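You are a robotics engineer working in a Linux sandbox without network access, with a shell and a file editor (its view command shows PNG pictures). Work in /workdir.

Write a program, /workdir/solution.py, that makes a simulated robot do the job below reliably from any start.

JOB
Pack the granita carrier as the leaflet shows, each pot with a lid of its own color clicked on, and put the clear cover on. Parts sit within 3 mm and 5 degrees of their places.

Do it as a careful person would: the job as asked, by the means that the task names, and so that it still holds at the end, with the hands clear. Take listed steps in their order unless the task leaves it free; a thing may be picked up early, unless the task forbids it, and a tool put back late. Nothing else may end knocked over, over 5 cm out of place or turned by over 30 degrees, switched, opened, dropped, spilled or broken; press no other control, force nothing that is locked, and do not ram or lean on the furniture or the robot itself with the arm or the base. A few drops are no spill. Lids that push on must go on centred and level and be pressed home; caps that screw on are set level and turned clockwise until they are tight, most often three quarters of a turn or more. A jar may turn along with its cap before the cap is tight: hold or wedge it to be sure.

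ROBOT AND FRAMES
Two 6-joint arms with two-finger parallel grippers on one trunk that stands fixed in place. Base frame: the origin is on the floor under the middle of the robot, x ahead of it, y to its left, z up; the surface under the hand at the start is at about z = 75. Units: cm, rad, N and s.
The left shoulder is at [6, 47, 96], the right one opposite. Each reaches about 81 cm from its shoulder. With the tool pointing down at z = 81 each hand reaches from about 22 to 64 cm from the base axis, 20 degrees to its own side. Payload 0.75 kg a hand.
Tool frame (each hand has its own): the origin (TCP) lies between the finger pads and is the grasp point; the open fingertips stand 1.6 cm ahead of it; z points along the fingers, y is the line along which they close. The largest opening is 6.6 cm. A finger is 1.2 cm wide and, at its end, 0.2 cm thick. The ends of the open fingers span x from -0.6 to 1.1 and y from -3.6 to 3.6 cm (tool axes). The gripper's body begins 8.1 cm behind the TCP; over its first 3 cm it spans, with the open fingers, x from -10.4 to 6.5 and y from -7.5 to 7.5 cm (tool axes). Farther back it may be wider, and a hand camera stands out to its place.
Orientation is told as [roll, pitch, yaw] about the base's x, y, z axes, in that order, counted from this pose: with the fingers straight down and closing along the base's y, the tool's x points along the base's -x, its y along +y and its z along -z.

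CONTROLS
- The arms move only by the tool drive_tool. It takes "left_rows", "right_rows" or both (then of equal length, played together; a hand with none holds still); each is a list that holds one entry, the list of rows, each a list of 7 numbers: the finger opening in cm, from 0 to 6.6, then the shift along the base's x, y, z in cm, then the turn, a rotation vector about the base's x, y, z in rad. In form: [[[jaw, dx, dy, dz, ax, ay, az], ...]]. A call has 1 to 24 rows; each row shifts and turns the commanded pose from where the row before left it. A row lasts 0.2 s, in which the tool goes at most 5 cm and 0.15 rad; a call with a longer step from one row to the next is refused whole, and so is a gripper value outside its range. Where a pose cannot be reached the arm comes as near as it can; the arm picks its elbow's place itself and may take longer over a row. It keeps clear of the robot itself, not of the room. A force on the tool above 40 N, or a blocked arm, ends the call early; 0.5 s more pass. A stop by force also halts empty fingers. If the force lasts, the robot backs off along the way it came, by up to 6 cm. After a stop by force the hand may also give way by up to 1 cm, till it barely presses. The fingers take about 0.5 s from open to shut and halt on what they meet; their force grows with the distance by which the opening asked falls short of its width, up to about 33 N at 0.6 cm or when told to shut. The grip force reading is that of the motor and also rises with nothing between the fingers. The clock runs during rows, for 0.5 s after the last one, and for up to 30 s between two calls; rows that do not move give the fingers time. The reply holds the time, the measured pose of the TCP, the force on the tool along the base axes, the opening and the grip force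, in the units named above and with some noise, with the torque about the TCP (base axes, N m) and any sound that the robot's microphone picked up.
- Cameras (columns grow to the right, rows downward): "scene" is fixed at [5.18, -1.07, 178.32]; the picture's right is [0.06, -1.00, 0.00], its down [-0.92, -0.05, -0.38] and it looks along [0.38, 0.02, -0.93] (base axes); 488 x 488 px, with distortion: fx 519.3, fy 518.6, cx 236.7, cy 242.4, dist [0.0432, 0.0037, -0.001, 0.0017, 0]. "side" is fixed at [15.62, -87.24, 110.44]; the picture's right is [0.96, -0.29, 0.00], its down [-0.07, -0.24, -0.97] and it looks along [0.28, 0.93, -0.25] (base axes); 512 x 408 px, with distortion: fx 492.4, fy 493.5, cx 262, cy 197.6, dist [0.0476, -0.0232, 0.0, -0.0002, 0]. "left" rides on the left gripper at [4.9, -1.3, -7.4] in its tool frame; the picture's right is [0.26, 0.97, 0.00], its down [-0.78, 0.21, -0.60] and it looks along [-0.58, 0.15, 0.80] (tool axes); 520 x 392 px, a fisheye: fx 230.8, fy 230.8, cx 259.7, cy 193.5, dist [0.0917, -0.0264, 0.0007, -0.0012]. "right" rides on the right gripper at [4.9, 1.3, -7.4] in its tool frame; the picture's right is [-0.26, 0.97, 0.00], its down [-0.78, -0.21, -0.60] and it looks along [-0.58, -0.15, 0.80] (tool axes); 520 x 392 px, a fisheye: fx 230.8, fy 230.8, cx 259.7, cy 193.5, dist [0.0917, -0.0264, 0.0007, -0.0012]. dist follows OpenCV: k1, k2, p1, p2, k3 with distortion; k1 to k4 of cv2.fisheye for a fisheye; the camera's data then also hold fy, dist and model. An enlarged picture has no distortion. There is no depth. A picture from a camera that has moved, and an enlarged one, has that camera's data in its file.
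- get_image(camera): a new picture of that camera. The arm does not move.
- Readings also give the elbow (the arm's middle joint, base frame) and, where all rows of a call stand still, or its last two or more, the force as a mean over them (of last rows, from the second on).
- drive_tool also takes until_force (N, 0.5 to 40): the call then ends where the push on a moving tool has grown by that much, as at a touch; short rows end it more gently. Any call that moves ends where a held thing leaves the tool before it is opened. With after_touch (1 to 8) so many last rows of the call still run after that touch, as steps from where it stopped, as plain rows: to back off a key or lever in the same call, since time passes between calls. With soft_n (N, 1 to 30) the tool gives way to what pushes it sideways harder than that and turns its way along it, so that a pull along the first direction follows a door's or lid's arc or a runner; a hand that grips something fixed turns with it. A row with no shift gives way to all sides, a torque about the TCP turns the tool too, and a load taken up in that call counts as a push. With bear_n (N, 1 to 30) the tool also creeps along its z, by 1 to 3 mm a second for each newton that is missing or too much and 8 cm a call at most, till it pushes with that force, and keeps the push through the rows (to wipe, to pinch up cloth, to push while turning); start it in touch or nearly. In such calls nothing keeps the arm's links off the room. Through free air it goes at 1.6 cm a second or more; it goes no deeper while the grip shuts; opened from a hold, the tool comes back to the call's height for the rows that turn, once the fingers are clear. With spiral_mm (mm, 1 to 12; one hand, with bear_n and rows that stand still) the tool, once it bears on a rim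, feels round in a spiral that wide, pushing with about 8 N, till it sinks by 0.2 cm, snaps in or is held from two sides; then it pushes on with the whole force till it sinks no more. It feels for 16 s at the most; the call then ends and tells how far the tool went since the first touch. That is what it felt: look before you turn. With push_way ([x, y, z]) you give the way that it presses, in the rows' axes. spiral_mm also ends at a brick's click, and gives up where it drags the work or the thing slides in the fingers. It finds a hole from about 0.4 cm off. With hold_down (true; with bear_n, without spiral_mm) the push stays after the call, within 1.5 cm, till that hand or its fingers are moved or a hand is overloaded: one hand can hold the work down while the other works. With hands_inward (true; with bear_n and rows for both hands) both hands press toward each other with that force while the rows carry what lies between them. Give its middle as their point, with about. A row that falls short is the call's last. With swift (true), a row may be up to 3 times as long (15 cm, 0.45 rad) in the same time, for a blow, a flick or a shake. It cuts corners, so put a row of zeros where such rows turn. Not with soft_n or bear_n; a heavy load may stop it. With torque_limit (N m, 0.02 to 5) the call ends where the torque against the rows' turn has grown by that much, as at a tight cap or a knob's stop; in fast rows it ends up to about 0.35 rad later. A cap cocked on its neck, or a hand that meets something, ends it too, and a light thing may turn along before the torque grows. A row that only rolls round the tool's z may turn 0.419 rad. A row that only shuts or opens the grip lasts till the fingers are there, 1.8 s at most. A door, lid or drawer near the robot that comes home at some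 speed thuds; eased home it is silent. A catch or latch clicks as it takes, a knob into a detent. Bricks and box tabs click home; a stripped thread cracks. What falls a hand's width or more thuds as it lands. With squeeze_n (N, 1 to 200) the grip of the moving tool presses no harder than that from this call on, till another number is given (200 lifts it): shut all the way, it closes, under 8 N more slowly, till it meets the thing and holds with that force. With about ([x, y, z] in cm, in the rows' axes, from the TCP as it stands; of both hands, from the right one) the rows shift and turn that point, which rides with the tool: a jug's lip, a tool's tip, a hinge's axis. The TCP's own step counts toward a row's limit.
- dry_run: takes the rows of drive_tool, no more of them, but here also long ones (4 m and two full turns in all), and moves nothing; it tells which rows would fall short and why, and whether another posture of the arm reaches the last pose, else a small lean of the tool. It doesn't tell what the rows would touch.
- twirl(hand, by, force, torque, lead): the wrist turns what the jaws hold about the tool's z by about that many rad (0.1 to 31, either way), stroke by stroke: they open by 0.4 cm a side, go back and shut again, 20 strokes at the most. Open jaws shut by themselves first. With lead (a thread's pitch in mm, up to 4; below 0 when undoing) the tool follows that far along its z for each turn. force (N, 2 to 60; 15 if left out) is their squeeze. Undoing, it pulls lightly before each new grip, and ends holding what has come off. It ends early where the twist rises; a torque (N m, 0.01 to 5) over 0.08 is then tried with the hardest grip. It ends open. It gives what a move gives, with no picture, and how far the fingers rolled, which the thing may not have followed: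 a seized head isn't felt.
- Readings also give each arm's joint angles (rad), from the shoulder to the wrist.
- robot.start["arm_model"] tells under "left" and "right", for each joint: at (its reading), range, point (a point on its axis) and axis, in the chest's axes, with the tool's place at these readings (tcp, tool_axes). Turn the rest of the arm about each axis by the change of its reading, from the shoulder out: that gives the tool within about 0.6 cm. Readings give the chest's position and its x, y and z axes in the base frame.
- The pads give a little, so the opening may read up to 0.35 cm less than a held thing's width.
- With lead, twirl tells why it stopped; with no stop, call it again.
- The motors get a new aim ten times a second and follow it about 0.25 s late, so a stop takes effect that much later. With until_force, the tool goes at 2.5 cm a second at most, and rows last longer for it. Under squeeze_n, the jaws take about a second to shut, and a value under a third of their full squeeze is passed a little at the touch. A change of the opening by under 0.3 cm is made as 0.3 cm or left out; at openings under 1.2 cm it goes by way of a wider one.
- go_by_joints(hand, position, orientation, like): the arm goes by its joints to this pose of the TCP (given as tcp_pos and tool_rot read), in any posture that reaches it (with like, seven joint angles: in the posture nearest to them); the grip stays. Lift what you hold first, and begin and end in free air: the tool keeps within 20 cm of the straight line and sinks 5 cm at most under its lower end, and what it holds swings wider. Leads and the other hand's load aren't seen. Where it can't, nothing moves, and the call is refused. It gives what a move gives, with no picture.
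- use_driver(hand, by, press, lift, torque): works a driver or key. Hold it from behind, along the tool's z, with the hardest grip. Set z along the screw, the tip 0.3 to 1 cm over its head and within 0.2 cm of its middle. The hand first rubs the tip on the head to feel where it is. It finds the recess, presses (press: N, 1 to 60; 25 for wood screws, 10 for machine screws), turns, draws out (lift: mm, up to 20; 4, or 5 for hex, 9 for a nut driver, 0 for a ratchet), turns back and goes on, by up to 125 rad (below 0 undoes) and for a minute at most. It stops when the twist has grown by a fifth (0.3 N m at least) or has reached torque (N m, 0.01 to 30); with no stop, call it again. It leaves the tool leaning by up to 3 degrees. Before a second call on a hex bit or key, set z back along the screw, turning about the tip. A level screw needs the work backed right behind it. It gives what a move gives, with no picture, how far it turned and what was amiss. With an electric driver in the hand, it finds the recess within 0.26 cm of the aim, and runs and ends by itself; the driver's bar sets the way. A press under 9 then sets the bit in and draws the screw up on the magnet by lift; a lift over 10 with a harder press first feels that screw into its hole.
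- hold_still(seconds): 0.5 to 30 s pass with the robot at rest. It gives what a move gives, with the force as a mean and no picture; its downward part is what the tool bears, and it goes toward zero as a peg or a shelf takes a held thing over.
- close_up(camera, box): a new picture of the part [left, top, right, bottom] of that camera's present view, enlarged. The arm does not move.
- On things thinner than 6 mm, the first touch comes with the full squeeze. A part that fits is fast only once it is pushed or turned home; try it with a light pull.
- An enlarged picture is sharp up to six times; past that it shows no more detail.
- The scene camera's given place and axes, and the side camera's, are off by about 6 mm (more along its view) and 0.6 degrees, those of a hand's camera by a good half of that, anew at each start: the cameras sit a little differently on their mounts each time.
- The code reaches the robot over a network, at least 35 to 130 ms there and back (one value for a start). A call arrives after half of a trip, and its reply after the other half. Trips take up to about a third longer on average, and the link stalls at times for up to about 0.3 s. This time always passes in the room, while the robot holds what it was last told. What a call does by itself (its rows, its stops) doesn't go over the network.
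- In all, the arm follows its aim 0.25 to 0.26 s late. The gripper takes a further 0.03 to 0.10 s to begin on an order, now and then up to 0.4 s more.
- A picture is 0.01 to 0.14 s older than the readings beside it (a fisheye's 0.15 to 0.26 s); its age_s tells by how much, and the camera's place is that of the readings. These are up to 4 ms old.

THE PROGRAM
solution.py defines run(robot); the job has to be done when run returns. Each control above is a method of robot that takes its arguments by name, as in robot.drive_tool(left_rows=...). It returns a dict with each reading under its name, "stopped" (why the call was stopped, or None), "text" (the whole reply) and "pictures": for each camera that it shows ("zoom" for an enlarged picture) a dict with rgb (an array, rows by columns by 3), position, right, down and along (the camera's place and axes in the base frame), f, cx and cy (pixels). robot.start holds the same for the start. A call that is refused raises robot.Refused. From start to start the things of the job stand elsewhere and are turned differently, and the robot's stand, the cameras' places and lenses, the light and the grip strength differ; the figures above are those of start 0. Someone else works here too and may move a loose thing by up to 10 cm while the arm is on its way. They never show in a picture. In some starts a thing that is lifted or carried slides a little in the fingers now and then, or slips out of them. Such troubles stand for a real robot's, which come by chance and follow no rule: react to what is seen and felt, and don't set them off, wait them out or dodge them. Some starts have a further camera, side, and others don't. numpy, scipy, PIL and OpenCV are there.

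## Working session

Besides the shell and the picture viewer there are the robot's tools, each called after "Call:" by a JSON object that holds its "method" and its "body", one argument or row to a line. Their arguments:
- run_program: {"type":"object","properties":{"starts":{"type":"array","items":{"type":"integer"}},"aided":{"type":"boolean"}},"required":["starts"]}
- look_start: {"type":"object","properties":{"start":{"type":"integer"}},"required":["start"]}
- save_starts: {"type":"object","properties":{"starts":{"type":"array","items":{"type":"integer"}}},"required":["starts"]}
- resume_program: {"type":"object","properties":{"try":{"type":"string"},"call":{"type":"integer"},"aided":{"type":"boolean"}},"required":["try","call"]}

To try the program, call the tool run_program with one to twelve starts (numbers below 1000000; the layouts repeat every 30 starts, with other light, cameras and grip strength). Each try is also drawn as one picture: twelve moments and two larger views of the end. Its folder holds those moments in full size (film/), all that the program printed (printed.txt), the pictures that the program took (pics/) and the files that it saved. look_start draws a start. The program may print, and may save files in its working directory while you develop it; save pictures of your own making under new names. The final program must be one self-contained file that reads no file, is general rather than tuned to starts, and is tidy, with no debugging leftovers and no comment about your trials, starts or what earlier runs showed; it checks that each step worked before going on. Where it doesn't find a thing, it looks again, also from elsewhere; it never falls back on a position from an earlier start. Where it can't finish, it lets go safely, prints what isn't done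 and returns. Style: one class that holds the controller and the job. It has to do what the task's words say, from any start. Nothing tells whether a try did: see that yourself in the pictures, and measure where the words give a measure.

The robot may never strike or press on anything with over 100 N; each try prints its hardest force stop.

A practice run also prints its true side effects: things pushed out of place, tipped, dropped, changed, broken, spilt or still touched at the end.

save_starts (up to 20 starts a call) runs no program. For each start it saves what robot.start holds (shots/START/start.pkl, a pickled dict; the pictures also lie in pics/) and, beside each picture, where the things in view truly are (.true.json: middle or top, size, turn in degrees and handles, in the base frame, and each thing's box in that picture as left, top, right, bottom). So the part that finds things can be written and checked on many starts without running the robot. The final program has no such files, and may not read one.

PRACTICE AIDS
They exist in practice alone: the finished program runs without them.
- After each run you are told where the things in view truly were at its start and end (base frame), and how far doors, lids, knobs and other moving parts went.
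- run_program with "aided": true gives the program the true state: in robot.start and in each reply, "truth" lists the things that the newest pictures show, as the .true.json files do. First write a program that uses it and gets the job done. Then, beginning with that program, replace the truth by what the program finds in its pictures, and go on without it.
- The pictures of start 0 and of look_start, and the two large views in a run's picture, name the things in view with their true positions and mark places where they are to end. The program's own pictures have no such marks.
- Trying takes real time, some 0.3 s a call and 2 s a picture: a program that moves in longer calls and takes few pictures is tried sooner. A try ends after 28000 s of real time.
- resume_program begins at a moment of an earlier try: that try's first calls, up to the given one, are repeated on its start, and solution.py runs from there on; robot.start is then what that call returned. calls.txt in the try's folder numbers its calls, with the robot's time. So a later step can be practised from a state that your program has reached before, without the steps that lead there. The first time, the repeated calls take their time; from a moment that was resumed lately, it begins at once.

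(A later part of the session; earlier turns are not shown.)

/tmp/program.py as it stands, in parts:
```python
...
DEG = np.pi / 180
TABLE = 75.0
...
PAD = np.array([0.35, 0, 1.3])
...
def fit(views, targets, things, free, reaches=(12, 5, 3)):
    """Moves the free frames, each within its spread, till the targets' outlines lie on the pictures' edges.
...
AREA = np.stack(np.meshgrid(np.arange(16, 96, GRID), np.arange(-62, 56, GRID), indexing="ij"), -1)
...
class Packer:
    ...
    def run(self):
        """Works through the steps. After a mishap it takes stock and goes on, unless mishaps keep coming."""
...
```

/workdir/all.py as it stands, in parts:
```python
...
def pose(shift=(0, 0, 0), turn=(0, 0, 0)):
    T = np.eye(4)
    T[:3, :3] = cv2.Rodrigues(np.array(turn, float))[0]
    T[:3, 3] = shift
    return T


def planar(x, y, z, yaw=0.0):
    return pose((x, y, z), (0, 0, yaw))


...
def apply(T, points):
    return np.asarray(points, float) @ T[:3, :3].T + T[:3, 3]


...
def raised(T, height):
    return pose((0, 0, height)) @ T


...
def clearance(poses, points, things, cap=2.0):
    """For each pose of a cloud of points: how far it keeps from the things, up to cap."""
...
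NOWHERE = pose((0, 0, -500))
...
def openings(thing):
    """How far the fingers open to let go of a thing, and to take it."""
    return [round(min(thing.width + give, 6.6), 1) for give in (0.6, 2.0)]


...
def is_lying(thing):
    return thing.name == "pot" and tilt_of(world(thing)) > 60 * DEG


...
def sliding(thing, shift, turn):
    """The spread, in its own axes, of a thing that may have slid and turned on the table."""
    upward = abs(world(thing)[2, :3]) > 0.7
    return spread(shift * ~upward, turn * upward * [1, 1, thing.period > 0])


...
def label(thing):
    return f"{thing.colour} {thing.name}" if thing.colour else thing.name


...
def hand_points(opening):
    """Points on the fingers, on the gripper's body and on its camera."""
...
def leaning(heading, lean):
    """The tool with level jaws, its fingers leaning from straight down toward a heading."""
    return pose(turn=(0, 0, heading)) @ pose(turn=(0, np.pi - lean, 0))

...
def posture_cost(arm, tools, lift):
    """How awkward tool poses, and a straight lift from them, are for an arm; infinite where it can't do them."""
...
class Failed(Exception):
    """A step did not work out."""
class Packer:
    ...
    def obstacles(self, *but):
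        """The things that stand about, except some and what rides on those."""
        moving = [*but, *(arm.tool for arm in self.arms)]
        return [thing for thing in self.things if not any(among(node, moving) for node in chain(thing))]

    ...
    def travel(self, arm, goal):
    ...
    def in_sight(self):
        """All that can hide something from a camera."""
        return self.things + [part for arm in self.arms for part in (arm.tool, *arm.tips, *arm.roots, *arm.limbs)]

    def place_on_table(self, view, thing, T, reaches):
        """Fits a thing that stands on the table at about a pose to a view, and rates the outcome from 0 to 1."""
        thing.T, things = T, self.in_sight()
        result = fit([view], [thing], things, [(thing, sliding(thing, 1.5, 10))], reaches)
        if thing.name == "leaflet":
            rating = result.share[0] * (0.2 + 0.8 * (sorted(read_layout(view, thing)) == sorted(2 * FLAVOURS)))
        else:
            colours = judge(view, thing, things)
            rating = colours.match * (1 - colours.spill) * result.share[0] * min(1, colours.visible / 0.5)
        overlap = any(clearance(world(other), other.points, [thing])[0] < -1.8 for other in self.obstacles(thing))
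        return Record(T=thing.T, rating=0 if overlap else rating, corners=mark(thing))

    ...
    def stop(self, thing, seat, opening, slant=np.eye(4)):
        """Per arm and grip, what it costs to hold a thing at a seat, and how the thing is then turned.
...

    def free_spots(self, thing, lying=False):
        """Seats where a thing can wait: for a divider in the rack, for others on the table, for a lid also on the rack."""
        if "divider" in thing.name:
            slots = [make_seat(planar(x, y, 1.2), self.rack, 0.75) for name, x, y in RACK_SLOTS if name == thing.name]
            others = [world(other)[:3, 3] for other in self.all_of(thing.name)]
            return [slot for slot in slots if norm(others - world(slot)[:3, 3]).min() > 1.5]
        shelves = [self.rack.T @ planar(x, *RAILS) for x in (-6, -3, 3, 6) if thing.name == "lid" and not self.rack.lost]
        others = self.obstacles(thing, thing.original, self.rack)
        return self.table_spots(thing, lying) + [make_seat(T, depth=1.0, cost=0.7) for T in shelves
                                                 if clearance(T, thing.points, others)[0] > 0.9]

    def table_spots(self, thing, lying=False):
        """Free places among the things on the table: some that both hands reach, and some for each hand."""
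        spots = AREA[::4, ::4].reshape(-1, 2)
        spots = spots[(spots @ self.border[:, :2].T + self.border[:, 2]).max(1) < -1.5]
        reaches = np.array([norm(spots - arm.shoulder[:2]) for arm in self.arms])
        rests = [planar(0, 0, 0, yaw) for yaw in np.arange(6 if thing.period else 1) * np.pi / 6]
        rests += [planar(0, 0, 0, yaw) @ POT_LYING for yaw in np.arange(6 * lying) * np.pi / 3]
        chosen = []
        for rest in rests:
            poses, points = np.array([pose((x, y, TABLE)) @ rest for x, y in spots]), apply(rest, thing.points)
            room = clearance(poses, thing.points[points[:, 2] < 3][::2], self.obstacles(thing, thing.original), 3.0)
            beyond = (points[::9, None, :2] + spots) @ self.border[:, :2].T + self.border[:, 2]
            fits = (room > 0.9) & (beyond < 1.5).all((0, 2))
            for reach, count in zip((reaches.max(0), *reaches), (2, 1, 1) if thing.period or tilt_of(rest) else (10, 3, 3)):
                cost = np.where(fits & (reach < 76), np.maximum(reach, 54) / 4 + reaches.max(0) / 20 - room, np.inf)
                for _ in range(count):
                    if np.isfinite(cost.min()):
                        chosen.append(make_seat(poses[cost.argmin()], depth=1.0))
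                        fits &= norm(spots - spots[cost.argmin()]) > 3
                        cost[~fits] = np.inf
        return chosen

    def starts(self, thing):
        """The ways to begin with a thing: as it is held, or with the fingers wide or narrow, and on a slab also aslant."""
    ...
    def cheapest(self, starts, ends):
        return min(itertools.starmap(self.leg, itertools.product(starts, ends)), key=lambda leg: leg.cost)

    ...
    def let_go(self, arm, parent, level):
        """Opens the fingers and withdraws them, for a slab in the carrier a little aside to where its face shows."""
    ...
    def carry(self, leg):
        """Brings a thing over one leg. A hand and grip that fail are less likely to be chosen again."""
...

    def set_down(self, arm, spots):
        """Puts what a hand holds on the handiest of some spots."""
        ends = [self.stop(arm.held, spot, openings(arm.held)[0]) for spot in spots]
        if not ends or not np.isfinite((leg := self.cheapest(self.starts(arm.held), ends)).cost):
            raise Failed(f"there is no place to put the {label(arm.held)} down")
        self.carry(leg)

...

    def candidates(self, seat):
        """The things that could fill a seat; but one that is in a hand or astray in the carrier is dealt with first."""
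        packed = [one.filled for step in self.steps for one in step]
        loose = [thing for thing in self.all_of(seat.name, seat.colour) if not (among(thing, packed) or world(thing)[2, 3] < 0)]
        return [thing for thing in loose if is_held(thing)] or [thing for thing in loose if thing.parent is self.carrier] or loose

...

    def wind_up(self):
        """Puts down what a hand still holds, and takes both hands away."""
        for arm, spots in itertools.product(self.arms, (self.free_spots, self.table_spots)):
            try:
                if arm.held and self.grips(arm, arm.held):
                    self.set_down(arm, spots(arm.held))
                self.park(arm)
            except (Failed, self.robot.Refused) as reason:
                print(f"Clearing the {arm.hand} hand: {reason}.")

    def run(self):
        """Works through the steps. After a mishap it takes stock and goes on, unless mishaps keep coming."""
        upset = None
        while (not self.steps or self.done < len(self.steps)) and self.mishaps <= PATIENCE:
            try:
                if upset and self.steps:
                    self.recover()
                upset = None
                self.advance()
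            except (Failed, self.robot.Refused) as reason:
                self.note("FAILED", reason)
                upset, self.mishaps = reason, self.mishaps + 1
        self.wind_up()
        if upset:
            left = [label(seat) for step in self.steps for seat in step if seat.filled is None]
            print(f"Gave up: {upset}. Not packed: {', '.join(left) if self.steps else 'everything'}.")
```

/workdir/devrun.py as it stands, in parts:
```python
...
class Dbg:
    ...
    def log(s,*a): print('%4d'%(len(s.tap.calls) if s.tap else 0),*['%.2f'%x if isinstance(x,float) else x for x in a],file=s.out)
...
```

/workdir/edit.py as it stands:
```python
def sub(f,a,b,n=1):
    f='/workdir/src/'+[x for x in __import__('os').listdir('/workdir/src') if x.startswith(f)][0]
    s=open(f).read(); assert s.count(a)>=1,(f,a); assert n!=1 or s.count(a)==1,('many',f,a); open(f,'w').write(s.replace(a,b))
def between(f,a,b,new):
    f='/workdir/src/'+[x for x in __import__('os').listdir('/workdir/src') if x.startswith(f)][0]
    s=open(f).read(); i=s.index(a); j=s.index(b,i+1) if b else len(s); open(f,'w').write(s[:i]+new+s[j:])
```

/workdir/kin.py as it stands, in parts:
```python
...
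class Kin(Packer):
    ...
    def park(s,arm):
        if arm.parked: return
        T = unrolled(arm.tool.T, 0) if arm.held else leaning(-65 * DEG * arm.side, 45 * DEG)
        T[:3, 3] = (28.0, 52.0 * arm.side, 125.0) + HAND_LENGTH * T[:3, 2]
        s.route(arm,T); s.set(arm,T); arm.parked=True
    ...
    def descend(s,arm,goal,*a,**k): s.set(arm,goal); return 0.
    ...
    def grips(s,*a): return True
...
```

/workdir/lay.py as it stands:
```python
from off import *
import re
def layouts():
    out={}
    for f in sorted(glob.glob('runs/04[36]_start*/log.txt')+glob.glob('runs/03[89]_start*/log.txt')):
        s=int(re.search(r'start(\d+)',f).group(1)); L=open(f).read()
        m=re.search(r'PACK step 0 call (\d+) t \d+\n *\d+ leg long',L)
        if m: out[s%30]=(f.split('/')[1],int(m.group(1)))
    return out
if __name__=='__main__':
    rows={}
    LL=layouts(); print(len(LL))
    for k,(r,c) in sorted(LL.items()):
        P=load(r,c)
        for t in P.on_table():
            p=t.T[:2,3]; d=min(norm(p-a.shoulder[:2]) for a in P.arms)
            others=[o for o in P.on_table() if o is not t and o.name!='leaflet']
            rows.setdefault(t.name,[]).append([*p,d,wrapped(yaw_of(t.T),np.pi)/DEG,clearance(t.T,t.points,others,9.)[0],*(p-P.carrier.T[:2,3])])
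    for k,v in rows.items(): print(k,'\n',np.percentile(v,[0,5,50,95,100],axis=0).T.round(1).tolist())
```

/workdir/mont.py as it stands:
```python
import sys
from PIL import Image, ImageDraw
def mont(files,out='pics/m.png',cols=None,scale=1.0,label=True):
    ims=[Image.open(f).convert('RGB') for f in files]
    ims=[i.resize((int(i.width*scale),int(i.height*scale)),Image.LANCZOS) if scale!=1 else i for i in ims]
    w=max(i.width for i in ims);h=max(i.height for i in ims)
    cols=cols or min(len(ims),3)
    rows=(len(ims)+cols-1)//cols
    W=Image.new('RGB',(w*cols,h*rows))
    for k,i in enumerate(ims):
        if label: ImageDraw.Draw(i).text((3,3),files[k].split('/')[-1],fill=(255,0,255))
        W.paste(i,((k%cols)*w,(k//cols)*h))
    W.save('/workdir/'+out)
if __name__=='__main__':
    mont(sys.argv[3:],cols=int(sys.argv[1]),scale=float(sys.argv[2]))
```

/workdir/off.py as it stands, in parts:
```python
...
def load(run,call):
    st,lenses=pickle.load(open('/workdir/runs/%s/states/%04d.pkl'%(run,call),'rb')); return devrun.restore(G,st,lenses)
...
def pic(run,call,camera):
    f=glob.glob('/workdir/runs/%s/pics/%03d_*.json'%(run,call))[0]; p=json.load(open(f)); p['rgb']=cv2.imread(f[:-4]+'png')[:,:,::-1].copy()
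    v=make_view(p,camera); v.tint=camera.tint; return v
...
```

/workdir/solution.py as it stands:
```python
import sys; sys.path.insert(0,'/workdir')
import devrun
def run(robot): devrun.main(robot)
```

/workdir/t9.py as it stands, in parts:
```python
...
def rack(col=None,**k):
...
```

```bash
cd /workdir; cp -r src src_v8; cat > e70.py <<'E'
from edit import *
sub('h_','''        """Fits a thing that stands on the table at about a pose to a view, and rates the outcome from 0 to 1."""
        thing.T, things = T, self.in_sight()
        result = fit([view], [thing], things, [(thing, sliding(thing, 1.5, 10))], reaches)
''','''        """Fits a thing that stands on the table at about a pose to a view, and rates the outcome from 0 to 1.

        The dividers in the rack tell which way round it stands.
        """
        thing.T, things = T, self.in_sight()
        riders = [other for other in self.things if other.parent is thing is self.rack]
        result = fit([view], [thing, *riders], things, [(thing, sliding(thing, 1.5, 10))], reaches)
''')
sub('h_','''            rating = colours.match * (1 - colours.spill) * result.share[0] * min(1, colours.visible / 0.5)
''','''            rating = colours.match * (1 - colours.spill) * result.share[0] * min(1, colours.visible / 0.5)
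            rating *= 0.4 + 0.6 * result.share[1:].mean() if riders else 1
''')
between('k_','    def wind_up(self):','    def run(self):','''    def lay_down(self, arm):
        """The last resort: lowers what a hand holds, as it hangs, onto the freest part of the table, and lets go."""
        points = np.r_[apply(arm.held.T, arm.held.points), hand_points(6.6)]
        level = TABLE - apply(leaning(0, 15 * DEG), points)[:, 2].min()
        tools = np.array([pose((*spot, level)) @ leaning(np.arctan2(*(spot - arm.shoulder[:2])[::-1]), 15 * DEG)
                          for spot in self.inner_spots(5.0)])
        goal = tools[np.argmax(clearance(tools, points, self.obstacles(), 5.0) - posture_cost(arm, tools, 8))]
        self.travel(arm, raised(goal, 8))
        self.descend(arm, raised(goal, -3), PAD, 0.5)
        self.let_go(arm, None, TABLE)

    def wind_up(self):
        """Puts down what a hand still holds, and takes both hands away."""
        for arm, neatly in itertools.product(self.arms, (True, False)):
            try:
                if arm.held and self.grips(arm, arm.held):
                    self.set_down(arm) if neatly else self.lay_down(arm)
                self.park(arm)
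            except (Failed, self.robot.Refused) as reason:
                print(f"Clearing the {arm.hand} hand: {reason}.")

''')
between('k_','    def set_down(self, arm, spots):','    def candidates(','''    def set_down(self, arm):
        """Puts what a hand holds on the handiest free spot."""
        ends = [self.stop(arm.held, spot, openings(arm.held)[0]) for spot in self.free_spots(arm.held, is_lying(arm.held))]
        if not ends or not np.isfinite((leg := self.cheapest(self.starts(arm.held), ends)).cost):
            raise Failed(f"there is no place to put the {label(arm.held)} down")
        self.carry(leg)

    def empty_hands(self):
        for arm in self.arms:
            if arm.held:
                self.set_down(arm)

''')
sub('i_','''    def table_spots(self, thing, lying=False):
        """Free places among the things on the table: some that both hands reach, and some for each hand."""
        spots = AREA[::4, ::4].reshape(-1, 2)
        spots = spots[(spots @ self.border[:, :2].T + self.border[:, 2]).max(1) < -1.5]
''','''    def inner_spots(self, margin):
        """Points of the table that lie so far within the area where the things first stood."""
        spots = AREA[::4, ::4].reshape(-1, 2)
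        return spots[(spots @ self.border[:, :2].T + self.border[:, 2]).max(1) < -margin]

    def table_spots(self, thing, lying):
        """Free places among the things on the table: some that both hands reach, and some for each hand."""
        spots = self.inner_spots(1.5)
''')
sub('i_','def free_spots(self, thing, lying=False):','def free_spots(self, thing, lying):')
sub('k_','''                    self.set_down(arm) if neatly else self.lay_down(arm)
''','''                    release(arm)
''')
sub('k_','for arm, neatly in itertools.product(self.arms, (True, False)):','for arm, release in itertools.product(self.arms, (self.set_down, self.lay_down)):')
E
python3 e70.py; grep -n "free_spots\|table_spots" src/* kin.py | cut -c1-170; cat res.sh resb.sh; cat devrun.py | head -120
```

```text
src/i_planning.py:29:    def free_spots(self, thing, lying):
src/i_planning.py:37:        return self.table_spots(thing, lying) + [make_seat(T, depth=1.0, cost=0.7) for T in shelves
src/i_planning.py:45:    def table_spots(self, thing, lying):
src/i_planning.py:103:            relays = [self.stop(twin, spot, wide) for spot in [*self.free_spots(twin, all(map(is_lying, things))), *spare]]
src/k_job.py:97:        ends = [self.stop(arm.held, spot, openings(arm.held)[0]) for spot in self.free_spots(arm.held, is_lying(arm.held))]
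cat > /workdir/solution.py <<EE
import sys; sys.path.insert(0,'/workdir')
import devrun
def run(robot): devrun.main(robot,resume='/workdir/runs/$1/states/$(printf %04d $2).pkl')
EE
cat > /workdir/solution.py <<EE
import sys; sys.path.insert(0,'/workdir')
import devrun, $3
def run(robot): devrun.main(robot,resume='/workdir/runs/$1/states/$(printf %04d $2).pkl',body=$3.body)
EE
"""development harness: loads the sources, records every call"""
import os
os.environ['OMP_NUM_THREADS']=os.environ['OPENBLAS_NUM_THREADS']='1'
import glob,pickle,time,traceback,cv2,numpy as np
def load():
    src=''.join(open(f).read() for f in sorted(glob.glob('/workdir/src/*.py')))
    open('program.py','w').write(src); G={'__name__':'program'}; exec(compile(src,'program.py','exec'),G); return G
class Tap:
    def __init__(s,robot,log=None): s._r=robot; s.start=robot.start; s.Refused=robot.Refused; s.calls=[]; s.last=robot.start; s.log=log; s.truth={}
    def __getattr__(s,n):
        f=getattr(s._r,n)
        def call(**k):
            r=f(**k); s.calls.append((n,k,{a:b for a,b in r.items() if a!='pictures'}))
            if 'time' in r: s.last=r
            if 'truth' in r and r.get('pictures'): s.truth=r['truth']
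            if s.log:
                if r.get('stopped'): s.log('   STOP',r['stopped'])
                for line in r['text'].split('\n'):
                    if any(w in line.lower() for w in('sound','heard','click','thud')): s.log('   SOUND',line[:150])
            return r
        return call
class Dbg:
    """logs, and draws every fit"""
    def __init__(s,G):
        s.G=G; s.out=open('log.txt','w',buffering=1); s.n=0; s.tap=None; os.makedirs('dbg',exist_ok=True); np.set_printoptions(precision=2,suppress=True,linewidth=200)
    def log(s,*a): print('%4d'%(len(s.tap.calls) if s.tap else 0),*['%.2f'%x if isinstance(x,float) else x for x in a],file=s.out)
    def draw(s,view,things,targets,tag,scale=1):
        G=s.G; im=np.clip(view.rgb,0,255).astype(np.uint8)[:,:,::-1].copy()
        if scale!=1: im=cv2.resize(im,None,fx=scale,fy=scale,interpolation=cv2.INTER_CUBIC)
        for t in targets:
            e=G['trace'](view,t,view.only or things,3) if G['among'](t,view.only or things) else None
            if e:
                uv=G['pixels'](view,G['apply'](G['world'](t),e.points)); ok=((abs(G['misfit'](e,[])[0])<e.near)&(e.score>0)).any(1)
                for u,o in zip(uv,ok): cv2.circle(im,tuple(np.round(((u+.5)*scale-.5)*4).astype(int)),3,(0,255,0) if o else (255,0,255),-1,cv2.LINE_AA,2)
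        s.n+=1; cv2.putText(im,'%d %s'%(s.n,tag),(3,14),0,.5,(0,0,255),1,cv2.LINE_AA); cv2.imwrite('dbg/%03d.jpg'%s.n,im); return s.n
def state(P):
    import copy
    drop=('view','lens','robot')
    objs={}
    def enc(x):
        if type(x).__name__=='SimpleNamespace':
            if id(x) not in objs:
                objs[id(x)]=None; objs[id(x)]={k:enc(v) for k,v in vars(x).items() if k not in('view','lens','shape','hull','points')}
            return ('@',id(x))
        if isinstance(x,list): return [enc(v) for v in x]
        if isinstance(x,tuple): return tuple(enc(v) for v in x)
        return x
    root={k:enc(v) for k,v in vars(P).items() if k!='robot' and not callable(v)}
    return root,objs
def restore(G,st,start):
    root,objs=st; R={k:G['Record']() for k in objs}
    def dec(x):
        if isinstance(x,tuple) and len(x)==2 and isinstance(x[0],str) and x[0]=='@': return R[x[1]]
        if isinstance(x,list): return [dec(v) for v in x]
        if isinstance(x,tuple): return tuple(dec(v) for v in x)
        return x
    for k,o in objs.items(): vars(R[k]).update({a:dec(b) for a,b in o.items()})
    P=G['Packer'].__new__(G['Packer']); vars(P).update({a:dec(b) for a,b in root.items()})
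    for t in P.things: vars(t).update(G['kind'](t.name,t.colour)); vars(t).setdefault('original',None)
    for arm in P.arms:
        arm.tool.shape=G['hand_body'](); arm.senses=np.array([-arm.side,1,1,-arm.side,1,-arm.side])
        for s,a,b,c in zip((-1,1),arm.tips,arm.roots,arm.limbs): a.shape,b.shape,c.shape=G['finger_tip'](s),G['finger_root'](s),G['limb'](30.)
    for cam in [P.scene]+[a.camera for a in P.arms]: cam.lens=G['make_view'](start[cam.name],cam)
    return P
def instrument(G,P,D,robot,base=0):
    U=np.array([10,10,10,57.3,57.3,57.3]); P.note=lambda *a:D.log(*[x*U if getattr(x,'shape',0)==(6,) else x for x in a])
    ob,pack=P.observe,P.advance; os.makedirs('states',exist_ok=True)
    def observe(arm,views,targets,free,*a,**k):
        before=[n.T.copy() for n,_ in free]; T0=arm.reckoned; r=ob(arm,views,targets,free,*a,**k)
        ns=[D.draw(v,P.in_sight(),targets,G['label'](targets[0])) for v in views] if not (targets[0] is P.carrier or targets[0] is P.rack and arm.held) else []
        if ns or not arm.held or r.share[0]<.6: D.log('  obs',ns,'share',r.share,'n',r.found.astype(int),'fix',G['gap'](T0,arm.tool.T)*U,*[x for (n,_),b in zip(free,before) for x in(getattr(n,'name','?')[:5],G['twist'](G['inverse'](b)@n.T)*U)],'w',arm.width)
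        return r
    P.show=lambda views,targets:D.log('  show',[D.draw(v,P.in_sight(),targets,G['label'](targets[0])) for v in views])
    def pack_(*a):
        n=base+len(D.tap.calls); pickle.dump((state(P),P._lenses),open('states/%04d.pkl'%n,'wb')); D.log('PACK step',P.done,'call',n,'t %.0f'%(time.time()-D.t0)); return pack(*a)
    P.observe,P.advance=observe,pack_
def main(robot,resume=None,body=None):
    G=load(); D=Dbg(G); D.t0=time.time(); D.tap=tap=Tap(robot,D.log)
    if resume:
        st,lenses=pickle.load(open(resume,'rb')); P=restore(G,st,lenses); P.robot=tap; P.doubted=[]; P.take_readings(robot.start) if 'left_tcp_pos' in robot.start else [setattr(a,'reckoned',np.linalg.inv(a.fix)@a.tool.T) for a in P.arms]
    else:
        P=G['Packer'](tap); lenses={k:{a:(b if a!='rgb' else np.zeros(b.shape,np.uint8)[:,:,:1]) for a,b in p.items()} for k,p in robot.start['pictures'].items()}
    P.__class__._lenses=lenses
    instrument(G,P,D,tap,int(resume[-8:-4]) if resume else 0)
    try: body(G,P,D) if body else P.run()
    except Exception: D.log(traceback.format_exc()[-1500:]); print('EXC',traceback.format_exc()[-200:])
    D.log('END t %.0f'%(time.time()-D.t0)); pickle.dump(tap.calls,open('calls.pkl','wb'))
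```

```bash
cd /workdir; cat > t61.py <<'E'
from off import *
runs=sorted(glob.glob('runs/04[0-8]_start*')); res=[]
for r in runs:
    run=os.path.basename(r)
    try:
        line=[l for l in open(r+'/log.txt') if 'seek rack' in l][0]
        call=int(line.split()[0])+2
        sts=sorted(glob.glob(r+'/states/*.pkl'))
        P=load(run,int(os.path.basename(sts[1])[:4]))
        v=pic(run,call,P.scene)
    except Exception as e: continue
    for a in P.arms:
        for part in (a.tool,*a.limbs): part.T=NOWHERE
    T0=P.rack.T.copy(); out=[]
    for T in (T0, T0@pose((0,-2.375,0))@planar(0,0,0,np.pi)@pose((0,2.375,0))):
        out.append(P.place_on_table(v,P.rack,T,(20,10,5,3)).rating)
    res.append((round(out[0]-out[1],2),round(out[0],2),run[4:]))
print(len(res),sorted(res)[:10])
E
timeout 550 python3 t61.py; bash res.sh 048_start122 250
```

```text
36 [(np.float64(-0.2), np.float64(0.57), 'start122'), (np.float64(0.12), np.float64(0.81), 'start116'), (np.float64(0.13), np.float64(0.84), 'start91'), (np.float64(0.15), np.float64(0.77), 'start86'), (np.float64(0.15), np.float64(0.88), 'start121'), (np.float64(0.16), np.float64(0.84), 'start93'), (np.float64(0.18), np.float64(0.89), 'start106'), (np.float64(0.19), np.float64(0.83), 'start111'), (np.float64(0.23), np.float64(0.83), 'start94'), (np.float64(0.24), np.float64(0.58), 'start103')]
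```

Call:
{"method": "resume_program", "body": {
  "try": "048_start122",
  "call": 250
}}

```text
start 122: the program ran to its end; ended at 463 s after 28 calls; force stops 0; side effects: none; picture: runs/049_start122/film.png
truly, at the start (base frame, cm): carrier base middle [58.5, -5.8, 77.1], turned -85.0 degrees; long divider middle [44.7, -3.6, 77.8], turned -89.0 degrees; short divider middle [39.8, 3.0, 77.8], turned -89.0 degrees; freezer pack middle [30.7, -35.8, 78.1], turned -89.0 degrees; short divider middle [39.9, -10.2, 77.8], turned -89.0 degrees; freezer pack middle [61.3, -25.2, 78.1], turned 3.0 degrees; spoon packet middle [38.1, -33.0, 77.8], turned 101.0 degrees; granita pot middle [55.7, 25.9, 77.7], turned -106.0 degrees; granita pot middle [65.7, 15.5, 77.7], turned -20.0 degrees; granita pot middle [73.1, 38.0, 77.7], turned 8.0 degrees; granita pot middle [56.0, 17.1, 77.7], turned -110.0 degrees; granita pot middle [53.4, 32.9, 77.7], turned -90.0 degrees; granita pot middle [72.1, 28.8, 77.7], turned -106.0 degrees; carrier cover middle [63.0, -36.3, 79.3], turned 0.0 degrees; pot lid middle [44.1, 37.1, 75.8], turned 44.0 degrees; pot lid middle [34.5, 17.2, 75.8], turned -88.0 degrees
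truly, at the end (base frame, cm): carrier base middle [56.7, -7.4, 77.1], turned -84.0 degrees; long divider middle [43.2, -3.5, 77.8], turned -88.0 degrees; short divider middle [37.9, 2.9, 77.8], turned -88.0 degrees; freezer pack middle [30.7, -35.8, 78.1], turned -89.0 degrees; short divider middle [44.7, -28.5, 75.2], turned -121.0 degrees; freezer pack middle [61.3, -25.2, 78.1], turned 3.0 degrees; spoon packet middle [38.1, -32.9, 77.8], turned 101.0 degrees; granita pot middle [55.7, 25.9, 77.7], turned -106.0 degrees; granita pot middle [65.7, 15.5, 77.7], turned -20.0 degrees; granita pot middle [73.1, 38.0, 77.7], turned 8.0 degrees; granita pot middle [56.0, 17.1, 77.7], turned -110.0 degrees; granita pot middle [53.4, 32.9, 77.7], turned -90.0 degrees; granita pot middle [72.1, 28.8, 77.7], turned -106.0 degrees; carrier cover middle [63.0, -36.3, 79.3], turned 0.0 degrees; pot lid middle [44.1, 37.1, 75.8], turned 44.0 degrees; pot lid middle [34.5, 17.2, 75.8], turned -88.0 degrees
Clearing the right hand: there is no place to put the long divider down.
Gave up: there is no place to put the long divider down. Not packed: long divider, short divider, short divider, freezer pack, freezer pack, spoon packet, green pot, red pot, red pot, yellow pot, yellow pot, green pot, green lid, red lid, red lid, yellow lid, yellow lid, green lid, cover.
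```

```bash
cd /workdir; cat lg.py summ.py t51.py; python3 summ.py 048 | cut -c1-250; python3 summ.py 046 | cut -c1-250
```

```text
import sys,re
pat=sys.argv[2] if len(sys.argv)>2 else None
for l in open('/workdir/runs/'+sys.argv[1]+'/log.txt'):
    if l.startswith('  File') or re.match(r'^    \S|^     +[~^]',l) and not re.match(r'^ +\d+ ',l): continue
    l=re.sub(r' +',' ',l).replace('[ ','[').replace(' ]',']').replace('stopped in row ','r').replace('; the commanded pose is now the measured one','').replace('it sank and bears again, or is held from two sides','sank/held').replace('tool went since the first touch','')
    if (pat is None and " nudge " not in l) or (pat and re.search(pat,l)): print(l.rstrip()[:230])
import re,glob,sys,numpy as np
C=np.array([(x, y) for y in (1.9, -4.1) for x in (-6.0, 0.0, 6.0)])
for f in sorted(glob.glob(f'runs/{sys.argv[1]}_start*/log.txt')):
    L=open(f).read().replace('\n ',' \n').split('\n'); revs=[]; fails=[]; name=''; tries={}; bad=[]
    for l in L:
        m=re.match(r' *\d+ leg (.*?) (left|right)',l)
        if m: name=m.group(1)
        if ' REVIEW ' in l:
            v=re.findall(r'\[([^]]*)\]',l)
            if len(v)>1 and len(a:=np.array(v[1].split(),float))==18:
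                p=a.reshape(6,3)[:,:2]; revs.append(np.linalg.norm(p[:,None]-C,axis=2).min(1).max()*10)
        if re.match(r' *\d+ down ',l):
            z=float(re.search(r'\[([^]]*)\]',l).group(1).split()[2])
            if z>3.0: bad.append('%s:%s%.0f'%(l.split()[0],name[:2] if name.split()[-1] not in('pot','lid') else name.split()[-1],z))
        if re.search('FAILED|STOP|Error|thud',l): fails.append(re.sub(r' +',' ',l.replace('FAILED ','').replace('the ',''))[:48])
    print(f.split('/')[1][4:],'pots',' '.join('%.1f'%r for r in revs),'|',' '.join(bad),'|',';'.join(fails[:5]))
import pickle,numpy as np,glob,re,sys
np.set_printoptions(precision=2,suppress=True,linewidth=200)
for d in sorted(glob.glob('runs/%s_*'%sys.argv[1])):
    try: c=pickle.load(open(d+'/calls.pkl','rb'))
    except: continue
    L=open(d+'/log.txt').read().split('\n'); down=None; leg=None; out=[]
    for l in L:
        w=l.split()
        if len(w)<2 or not w[0].isdigit(): continue
        if w[1]=='leg': leg=w
        if w[1]=='down': down=int(w[0])
        if w[1]=='press':
            n=int(w[0]); hand=leg[4]; r=c[n-1][2]
            out.append('%s%d q%.2f n%d F%d%s'%(hand[0],float(leg[5]),c[down-1][2][hand+'_joint angles'][5],n-down,r[hand+'_contact_force'][2],'' if 'True' in l else '!'))
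    print(d[-2:],' | '.join(out))
start109 pots 1.5 1.5 |  | 289 STOP stopped in row 4 (left hand): held thin;289 left arm was stopped on its way: stopped in ;362 spoon packet did not go into place ;376 spoon packet did not go into place 
start110 pots 1.4 1.5 |  | 811 STOP stopped in row 6 (right hand): held thi;813 cover has slipped out 
start111 pots 1.9 1.6 | 110:lo7 136:lo6 256:sh14 | 144 long divider has turned in fingers ;592 STOP stopped in row 5 (left hand): held thin;592 left arm was stopped on its way: stopped in ;600 green lid seems to have been moved 
start112 pots 2.5 1.6 | 200:sh17 227:sh21 | 
start113 pots 1.7 1.2 |  | 
start114 pots 1.7 1.2 |  | 352 green pot is not where it was 
start115 pots 2.5 1.8 1.1 |  | 405 green pot is not where it was 
start116 pots 1.9 1.2 | 114:lo6 137:lo31 | 420 green pot is not where it was 
start117 pots 1.9 0.9 |  | 328 green pot is not where it was 
start118 pots 1.8 1.3 |  | 
start121 pots 1.5 1.4 |  | 
start122 pots  | 134:lo16 159:lo19 178:lo27 203:lo5 219:lo6 234:lo5 | 179 long divider did not go into place ;235 long divider did not go into place ;240 there is no place to put long divider down ;242 there is no place to put long divider down ;244 
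start100 pots 1.2 1.4 | 190:sh12 210:sh28 | 356 STOP stopped in row 5 (right hand): held thi;357 spoon packet has slipped out 
start101 pots 1.4 0.9 |  | 
start102 pots 2.5 2.2 0.9 | 593:pot4 | 
start103 pots 1.4 0.8 | 267:sh8 477:sp36 965:lid5 |  67 carrier has moved ;275 short divider has turned in fingers 
start104 pots 1.2 1.4 |  | 402 red pot is not where it was 
start105 pots 1.2 1.8 1.0 |  | 575 green pot is not where it was 
start106 pots 4.5 1.5 |  | 
start107 pots 2.5 1.6 |  | 
start108 pots 2.0 1.6 1.5 |  | 467 STOP stopped in row 4 (left hand): held thin;467 left arm was stopped on its way: stopped in 
start97 pots 1.7 1.1 |  | 507 yellow pot is not where it was 
start98 pots 2.2 1.2 |  | 418 red pot is not where it was ;436 STOP stopped in row 6 (left hand): held thin;436 SOUND heard: thud ;436 left arm was stopped on its way: stopped in 
start99 pots 5.4 1.5 |  | 
```

```bash
cd /workdir; python3 lg.py 048_start109 | awk '$1>=270 && $1<=430' | cut -c1-200; echo; python3 lg.py 048_start111 | awk '$1>=66 && $1<=200' | cut -c1-200
```

```text
 276 PACK step 2 call 276 t 1022
 276 leg freezer pack left 22.50 4.74 [51.9 9. 76.]
 280 obs [50] share [1.] n [63] fix [-0. -0.01 0.42 -0.07 0.03 0.] freez [0.21 -0.04 -0. -0. -0. -0.19] w 3.75
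 282 obs [51] share [1.] n [73] fix [0.03 0.01 -0.06 -0.16 -0.05 0.] freez [-0.22 0.49 0. 0. -0. -0.02] w 3.75
 287 gripped [-0.08 0.04 -0.] 1.74
 289 STOP r4 (left hand): the held thing left the tool
 289 FAILED the left arm was stopped on its way: r4 (left hand): the held thing left the tool
 294 seek carrier False 0.86 [54.54 -0.91] -81.26
 295 seek freezer pack False 0.78 [41.7 0.41] 84.05
 295 PACK step 2 call 295 t 1077
 295 leg freezer pack left 37.50 5.84 [51.9 9. 76.]
 298 obs [52] share [1.] n [38] fix [0.01 -0.11 -0.26 0.01 0. 0.] freez [1.69 0.38 0. -0. 0. -0.23] w 3.81
 300 obs [53] share [0.84] n [52] fix [0.02 0.14 0.31 0.01 0.02 0.] freez [-2.19 0.09 0. -0. -0. -0.02] w 3.81
 306 gripped [0.07 0.12 -0.06] 1.74
 312 side [0.82] [-0.39 1.11 3. -0.04 0.46 -0.1]
 312 slide [-0.22 0.58 -0.27 0.87 -0.04 -0.45] [11.91]
 312 obs [54, 55, 56] share [0.96 0.9] n [145 960] fix [0.26 0.87 0.11 0.02 -0.01 0.02] freez [-0.57 -0.04 0.13 0.07 0.13 0.19] carri [-0.02 0.01 0. 0. 0. 0.02] w 1.74
 316 side [0.82] [-0.65 1.89 3.54 -0.13 0.41 -0.22]
 316 slide [-0.1 -0.01 0.08 0.06 0.08 0.03] [12.06]
 316 obs [57, 58, 59] share [0.96 0.91] n [162 921] fix [0.59 0.85 -0.04 -0.03 -0.17 0.02] freez [-0.42 -0.01 0.14 0.1 0.09 0.16] carri [-0.05 0.02 0. 0. -0. 0.01] w 1.74
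 322 aligned [0.31 0.17 34.33 0.21 0.04 0.13]
 337 down [1.17 -1.07 -0.03 0.03 -0.58 -0.48] [1.4 -5.6 9.7]
 341 obs [] share [0.94] n [516] fix [1.29 1.27 -0.78 -0.1 -0.19 -0.25] carri [0.1 0.01 0. 0. 0. -0.] w 2.42
 342 side [0.8] [0.07 0.65 4.31 -0.05 0.55 -0.2]
 342 RESULT [0.44 0.14 0.24 -0.47 0.92 -0.02] [80.3 0.1 80.3 0.2 84.1 0.2 5.9 19.5 5.7 20.6]
 342 show [60, 61, 62]
 342 PACK step 2 call 342 t 1174
 345 show [63]
 345 REVIEW [0.88 1. 0.9] [101.19 -10.41 9.72 -581.56 -60.61 57.56]
 345 PACK step 3 call 345 t 1180
 345 leg spoon packet right 0.00 13.99 [41.6 -7.6 75.]
 347 obs [64] share [0.97] n [59] fix [0.08 0.07 1.77 -0. 0.04 -0.] spoon [-0.61 1.6 -0. -0. -0. -0.1] w 3.63
 349 obs [65] share [0.96] n [53] fix [-0.05 -0.02 1.15 -0.27 0.45 0.] spoon [-0.06 -0.81 0. -0. -0. -0.52] w 3.63
 354 gripped [0.08 -0.02 -0.12] 1.49
 357 slide [-0.02 -0.49 -0.97 -3.14 -0.5 -0.85] [2.5]
 357 obs [66] share [0.72] n [38] fix [0. -0. 0. 0. -0. -0.] spoon [-0.31 0.13 -1.94 -0.32 -1.3 1.29] w 1.49
 362 FAILED the spoon packet did not go into place
 367 seek carrier False 0.82 [54.54 -0.91] -81.26
 367 PACK step 3 call 367 t 1287
 367 leg spoon packet right 3.89 14.29 [41.6 -4.4 75.]
 370 slide [-0.46 0.04 -1.93 -0.17 -0.25 0.44] [4.68]
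 370 obs [67] share [0.81] n [43] fix [-0. -0. 0. -0. 0. -0.] spoon [-0.52 0.02 0.01 -0.03 -0.03 0.07] w 1.49
 376 FAILED the spoon packet did not go into place
 381 seek carrier False 0.82 [54.54 -0.91] -81.26
 381 PACK step 3 call 381 t 1359
 381 leg spoon packet right 4.20 14.37 [43.2 -10.8 75.]
 384 slide [8.51 -0.03 -0.18 0.36 -8.71 -0.28] [6.49]
 384 obs [68] share [0.98] n [44] fix [0. -0. 0. 0. 0. 0.] spoon [0.02 0.03 -0.29 0.04 0.1 -0.05] w 1.49
 395 PACK step 3 call 395 t 1412
 395 leg spoon packet left 30.00 9.88 [60.55 0.01 78.72]
 400 obs [69] share [0.96] n [78] fix [-0.07 0.07 0.46 -0.12 0.41 0.01] spoon [-1.55 -0.37 0. -0. 0. -0.98] w 3.63
 402 obs [70] share [0.97] n [67] fix [-0.02 0.02 0.41 -0.06 0.28 0.] spoon [-0.35 -0.09 0. -0. 0. -0.1] w 3.63
 406 gripped [0.18 0.2 0.01] 1.49
 411 side [0.83] [-0.06 0.96 4.27 -0.17 0.56 -0.18]
 411 slide [0.32 1.16 2.1 0.99 -0.81 1.23] [8.88]
 411 obs [71, 72, 73] share [0.96 0.85] n [202 891] fix [1.16 0.37 0.27 -0.13 0.32 -0.25] spoon [-0.14 -0.09 -0.63 0.35 0.18 -0.31] carri [0.05 0. 0. -0. -0. 0.01] w 1.49
 415 side [0.81] [0.08 1.27 4.34 -0.19 0.55 -0.1]
 415 slide [0.01 -0.27 0.33 -0.1 -0.19 -0.31] [12.47]
 415 obs [74, 75, 76] share [0.97 0.86] n [179 754] fix [1.21 0.17 -0.1 -0.35 0.29 -0.12] spoon [0.15 -0.45 -0.16 -0.31 -0.13 -0.28] carri [0.02 -0. 0. 0. 0. 0.02] w 1.49
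 420 aligned [0.36 -0.3 10.13 0.09 0.51 -0.02]
 426 down [0.32 0.68 -1.21 -0.21 0.18 -0.18] [1.2 -0.6 2.8]
 430 obs [] share [0.89] n [439] fix [1.06 0.13 -0.06 -0.34 0.19 -0.21] carri [0.02 -0.02 0. 0. 0. 0.] w 2.17

 67 PACK step 0 call 67 t 495
 67 leg long divider left 22.50 5.62 [51.21 -0.49 76.]
 70 obs [1] share [0.76 0.92] n [99 90] fix [0.05 0.04 1.25 -0.17 -0.17 0.] rack [0.69 -0.77 -0. -0. 0. 0.21] long [0.35 0.13 0. 1.14 0. -0.02] w 2.39
 72 obs [2] share [0.95 0.97] n [93 94] fix [0.04 -0.01 1.77 -0.07 0.03 0.] rack [-0.08 -0.61 -0. 0. -0. 0.1] long [0.13 -0.08 0. -0.57 -0. -0.06] w 2.39
 77 gripped [-0.09 -0.01 -0.11] 0.27
 82 side [0.96] [0.06 -0.44 -0.76 0.36 0. -0.02]
 82 slide [0.1 -0.21 0.37 0.13 0.38 -0.03] [14.38]
 82 obs [3, 4, 5] share [0.96 0.94] n [220 1055] fix [0.52 -0.29 -0.16 -0.24 0.04 -0.19] long [-0.08 0.01 0.1 0.03 0.15 0.01] carri [-0.09 0.03 -0. -0. 0. 0.] w 0.27
 86 side [0.97] [0.39 -0.11 -0.88 0.36 0.05 -0.06]
 86 slide [0.91 -0.59 -0.6 -0.17 -0.58 -0.5] [13.21]
 86 obs [6, 7, 8] share [0.94 0.94] n [210 1006] fix [-0.06 -0.29 -0.33 -0.08 -0.27 -0.12] long [-0.1 0.09 0.43 -0.08 0.12 0.08] carri [-0.1 -0.06 -0. -0. -0. 0.03] w 0.27
 93 aligned [0.29 -0.32 35.76 0.08 0.29 0.13]
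 110 down [0.27 -1.95 6.89 -2.49 -2.08 -0.05] [6.6 -4.4 18.4]
 113 side [0.95] [0.01 0.09 -0.83 0.27 0.03 -0.07]
 113 slide [2.35 0.59 7.91 0.38 -8.21 0.38] [12.86]
 113 obs [9, 10, 11] share [0.98 0.94] n [185 956] fix [0.37 -0.72 -0.31 -0.29 0.28 -0.25] long [-1.16 -0.01 0.03 -0.13 0.53 0.16] carri [-0.1 0.05 -0. -0. 0. -0.01] w 0.27
 113 part way [-8.28 0.02 -0.08 8.93 0.06]
 118 side [0.95] [-6.95 2.61 -0.66 0.28 0.09 -1.42]
 118 slide [-0.05 -0.16 0.5 0.08 -0.34 -0.13] [13.64]
 118 obs [12, 13, 14] share [0.96 0.95] n [203 967] fix [0.67 -0.52 -0.37 -0.13 0.11 -0.18] long [0.09 -0.03 0.19 -0.02 -0.14 -0.02] carri [-0.11 0.01 -0. -0. -0. 0.09] w 0.27
 123 aligned [-0.31 0.15 32.97 0.57 0.9 0.22]
 136 down [1.1 -1.04 6.25 -0.56 -0.13 0.14] [9.3 -6.5 13.8]
 139 side [0.96] [-0.86 0.3 -0.65 0.27 0.02 -0.18]
 139 slide [2.98 0.4 8.5 0.24 -10.04 0.27] [13.53]
 139 obs [15, 16, 17] share [1. 0.93] n [178 897] fix [0.27 -0.45 -0.1 -0.08 0.19 -0.18] long [-0.42 -0.02 0.08 -0.08 0.08 0.04] carri [-0.12 0.05 -0. -0. 0. 0.] w 0.27
 139 part way [-8.27 0.05 -0.09 8.94 0.17]
 144 side [0.97] [-0.15 -0.08 -0.99 0.3 0.03 -0.12]
 144 slide [-0.03 -0.13 -0.15 -0.06 -0.24 -0.2] [12.84]
 144 obs [18, 19, 20] share [0.96 0.95] n [175 965] fix [-0.31 0.54 -0.53 -0.04 0.21 -0.06] long [0.05 -0.05 0.28 0. 0.06 -0.] carri [-0.12 0.05 -0. -0. 0. -0.01] w 0.27
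 144 FAILED the long divider has turned in the fingers
 149 seek carrier False 0.92 [52. -0.25] -88.86
 149 PACK step 0 call 149 t 741
 149 leg long divider left 4.29 9.76 [32.57 -1.96 76.2]
 153 slide [-0.09 -0.29 0.02 -0.61 0.72 0.11] [6.29]
 153 obs [21, 22] share [0.94 0.9] n [45 149] fix [0.96 0.32 0.74 0.07 -0.06 -0.13] long [0.31 -0.08 -0.04 0.41 -0.27 -0.31] rack [0.2 0.39 -0. 0. 0. -0.18] w 0.27
 156 slide [-0.03 0.62 0.57 0.25 -0.52 0.45] [7.15]
 156 obs [23, 24] share [1. 0.86] n [54 126] fix [-0.44 -0.08 2.31 0.14 0.1 -0.14] long [-0.08 0.13 -0.13 0.06 0.05 0.07] rack [0.07 -0.21 -0. 0. 0. 0.09] w 0.27
 161 aligned [-0.25 -0.33 8.62 0.24 0.18 0.26]
 171 down [1.73 -2.13 2.27 -0.78 -0.62 0.08] [6.2 -7.1 11.6]
 173 PACK step 0 call 173 t 781
 173 leg long divider right 22.50 5.68 [50.9 -0.28 76.]
 177 obs [25] share [0.94 0.97] n [97 71] fix [-0.05 0.06 0.73 0.06 0.02 0.] rack [0.99 0.89 -0. 0. -0. -0.2] long [-0.61 -1.32 -0.01 0.59 -0. 0.15] w 2.36
 179 obs [26] share [0.99 0.96] n [96 96] fix [-0.02 0. 0.54 0.07 0.01 0.] rack [0. 0.28 -0. 0. -0. -0.03] long [-0.03 -0.33 0. -0.35 0. 0.02] w 2.36
 184 gripped [0.06 -0.09 -0.07] 0.27
 189 side [0.9] [-2.13 -2.42 -4.35 0.14 -0.11 -0.03]
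 189 slide [0.11 1.89 -7.88 -0.73 -2.56 1.74] [5.76]
 189 obs [27, 28, 29] share [0.68 0.94] n [162 1028] fix [0.03 0.45 -0.03 0.14 -0.25 0.06] long [-0.86 -0.74 -2.97 0.17 2.78 -0.53] carri [0.01 0.04 -0. -0. 0. -0.01] w 0.27
 193 side [0.92] [-2.66 -1.86 -4.09 0.12 -0.15 0.07]
 193 slide [-2.23 -1.14 -6.47 0.12 6.08 -1.14] [14.2]
 193 obs [30, 31, 32] share [0.97 0.94] n [231 1043] fix [0.13 0.56 -0.13 0.04 -0.17 0.06] long [-0.34 -0.12 -0.16 0.05 0.33 -0.12] carri [0.02 0.03 -0. -0. 0. -0.02] w 0.27
 198 aligned [-0.34 -0.47 33.93 -0.11 0.44 0.13]
```

```bash
cd /workdir; python3 lg.py 048_start109 nudge | awk '$1>=357 && $1<=395' | cut -c1-200; python3 mont.py 3 0.9 runs/048_start109/dbg/06[678].jpg
```

```text
 359 nudge False [-1.22 1.15 -3.5] [-0.44 1.93 -3.58] [1.29 1.19 -1.81]
 360 nudge True [-1.99 0.44 -3.5] [-3.57 -1.24 -0.77] [0.12 0.06 -0.28]
 361 nudge False [-2.06 0.4 -3.5] [-2.17 0.29 -3.92] [0.24 0.54 0.03]
 362 nudge False [-1.2 0.08 -2.] [-1.2 0.08 -2.01] [-0.08 0.36 -0.08]
 372 nudge True [0.23 -0.83 -3.5] [1.13 -4.36 -0.9] [1.02 0.89 -0.6]
 373 nudge False [-0.38 -1.36 -3.5] [-0.21 -1.17 -2.8] [0.35 0.34 -0.02]
 374 nudge True [-0.59 -1.2 -2.] [-0.22 -0.77 -0.44] [0.29 0.07 0.06]
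 375 nudge False [-0.77 -1.2 -2.] [-0.75 -1.21 -2.] [0.16 0.08 -0.04]
 376 nudge False [-0.86 -1.2 -2.] [-0.86 -1.2 -2.] [0.13 0.12 -0.06]
 386 nudge False [0.17 0.38 -3.5] [0.74 1.06 -3.62] [0.71 0.7 -4.35]
 387 nudge False [-0.26 -0.04 -3.5] [-2.22 -2.13 -2.65] [0.67 0.59 -0.09]
 388 nudge False [-0.66 -0.39 -2.] [-0.67 -0.41 -2.05] [0.37 0.21 -0.09]
 389 nudge False [-0.88 -0.52 -2.] [-0.77 -0.4 -1.6] [0.2 0.12 0.02]
 390 nudge False [-1. -0.59 -2.] [-0.83 -0.4 -1.35] [-0.33 -0.02 -0.16]
 391 nudge True [-0.8 -0.58 -2.5] [1.74 -0.06 1.3] [-0.1 -0.1 -0.3]
 392 nudge False [-0.74 -0.52 -2.5] [-1.83 0.72 -2.5] [-0.07 0.1 -0.08]
 393 nudge False [-0.7 -0.57 -2.] [-0.59 -0.56 -1.78] [-0.23 -0.26 -0.1]
```

View /workdir/pics/m.png

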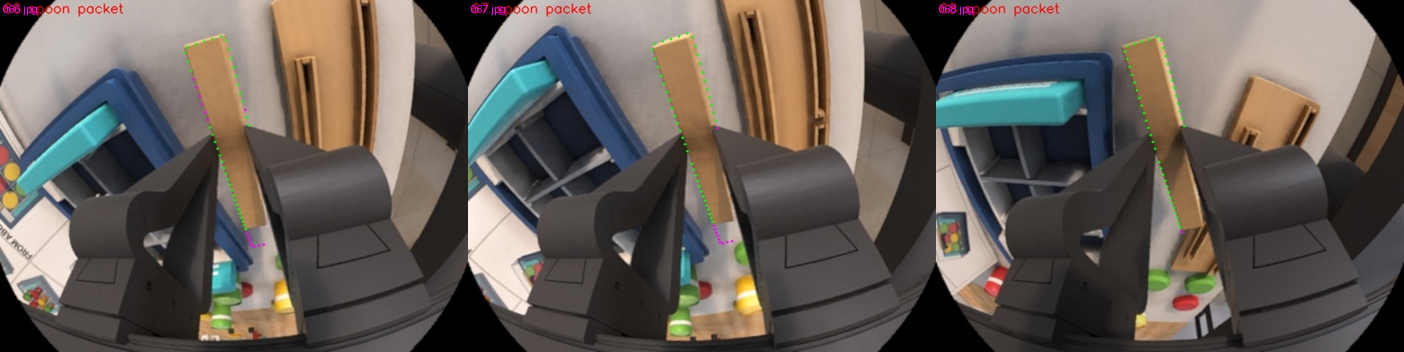

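```bash
cd /workdir; cat > t63.py <<'E'
import re,glob,numpy as np,collections
rows=[]
for f in sorted(glob.glob('runs/04[368]_start*/log.txt')):
    if 'start122' in f: continue
    L=open(f).read().split('\n'); name=''
    for i,l in enumerate(L):
        m=re.match(r' *\d+ leg (.*?) (left|right)',l)
        if m: name=m.group(1).split()[-1] if m.group(1).split()[-1] in('pot','lid') else m.group(1)
        if re.match(r' *\d+ slide',l) and 'obs' in L[i+1]:
            sh=float(re.search(r'share \[ *([\d.]+)',L[i+1]).group(1)); ids=re.search(r'obs \[([^]]*)\]',L[i+1]).group(1)
            rows.append((name,sh,f.split('/')[1],int(l.split()[0]),ids))
by=collections.defaultdict(list)
for r in rows: by[r[0]].append(r[1])
for k,v in by.items(): print(k,len(v),np.percentile(v,[0,2,5,10,25,50]).round(2))
for r in rows:
    if r[1]<0.76 and r[0] not in('pot','lid'): print(r)
E
python3 t63.py | cut -c1-120 | head -70
```

```text
long divider 83 [0.68 0.89 0.92 0.94 0.95 0.97]
short divider 159 [0.47 0.78 0.83 0.86 0.9  0.94]
freezer pack 157 [0.5  0.8  0.82 0.85 0.9  0.94]
spoon packet 73 [0.72 0.79 0.84 0.86 0.89 0.94]
pot 274 [0.66 0.76 0.81 0.82 0.88 0.91]
lid 451 [0.69 0.8  0.82 0.84 0.88 0.92]
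cover 69 [0.69 0.76 0.81 0.86 0.9  0.94]
('short divider', 0.47, '043_start95', 203, '32, 33, 34')
('freezer pack', 0.5, '046_start104', 278, '49, 50, 51')
('spoon packet', 0.72, '048_start109', 357, '66')
('long divider', 0.68, '048_start111', 189, '27, 28, 29')
('cover', 0.69, '048_start112', 907, '157, 158')
('short divider', 0.53, '048_start115', 141, '15, 16, 17')
```

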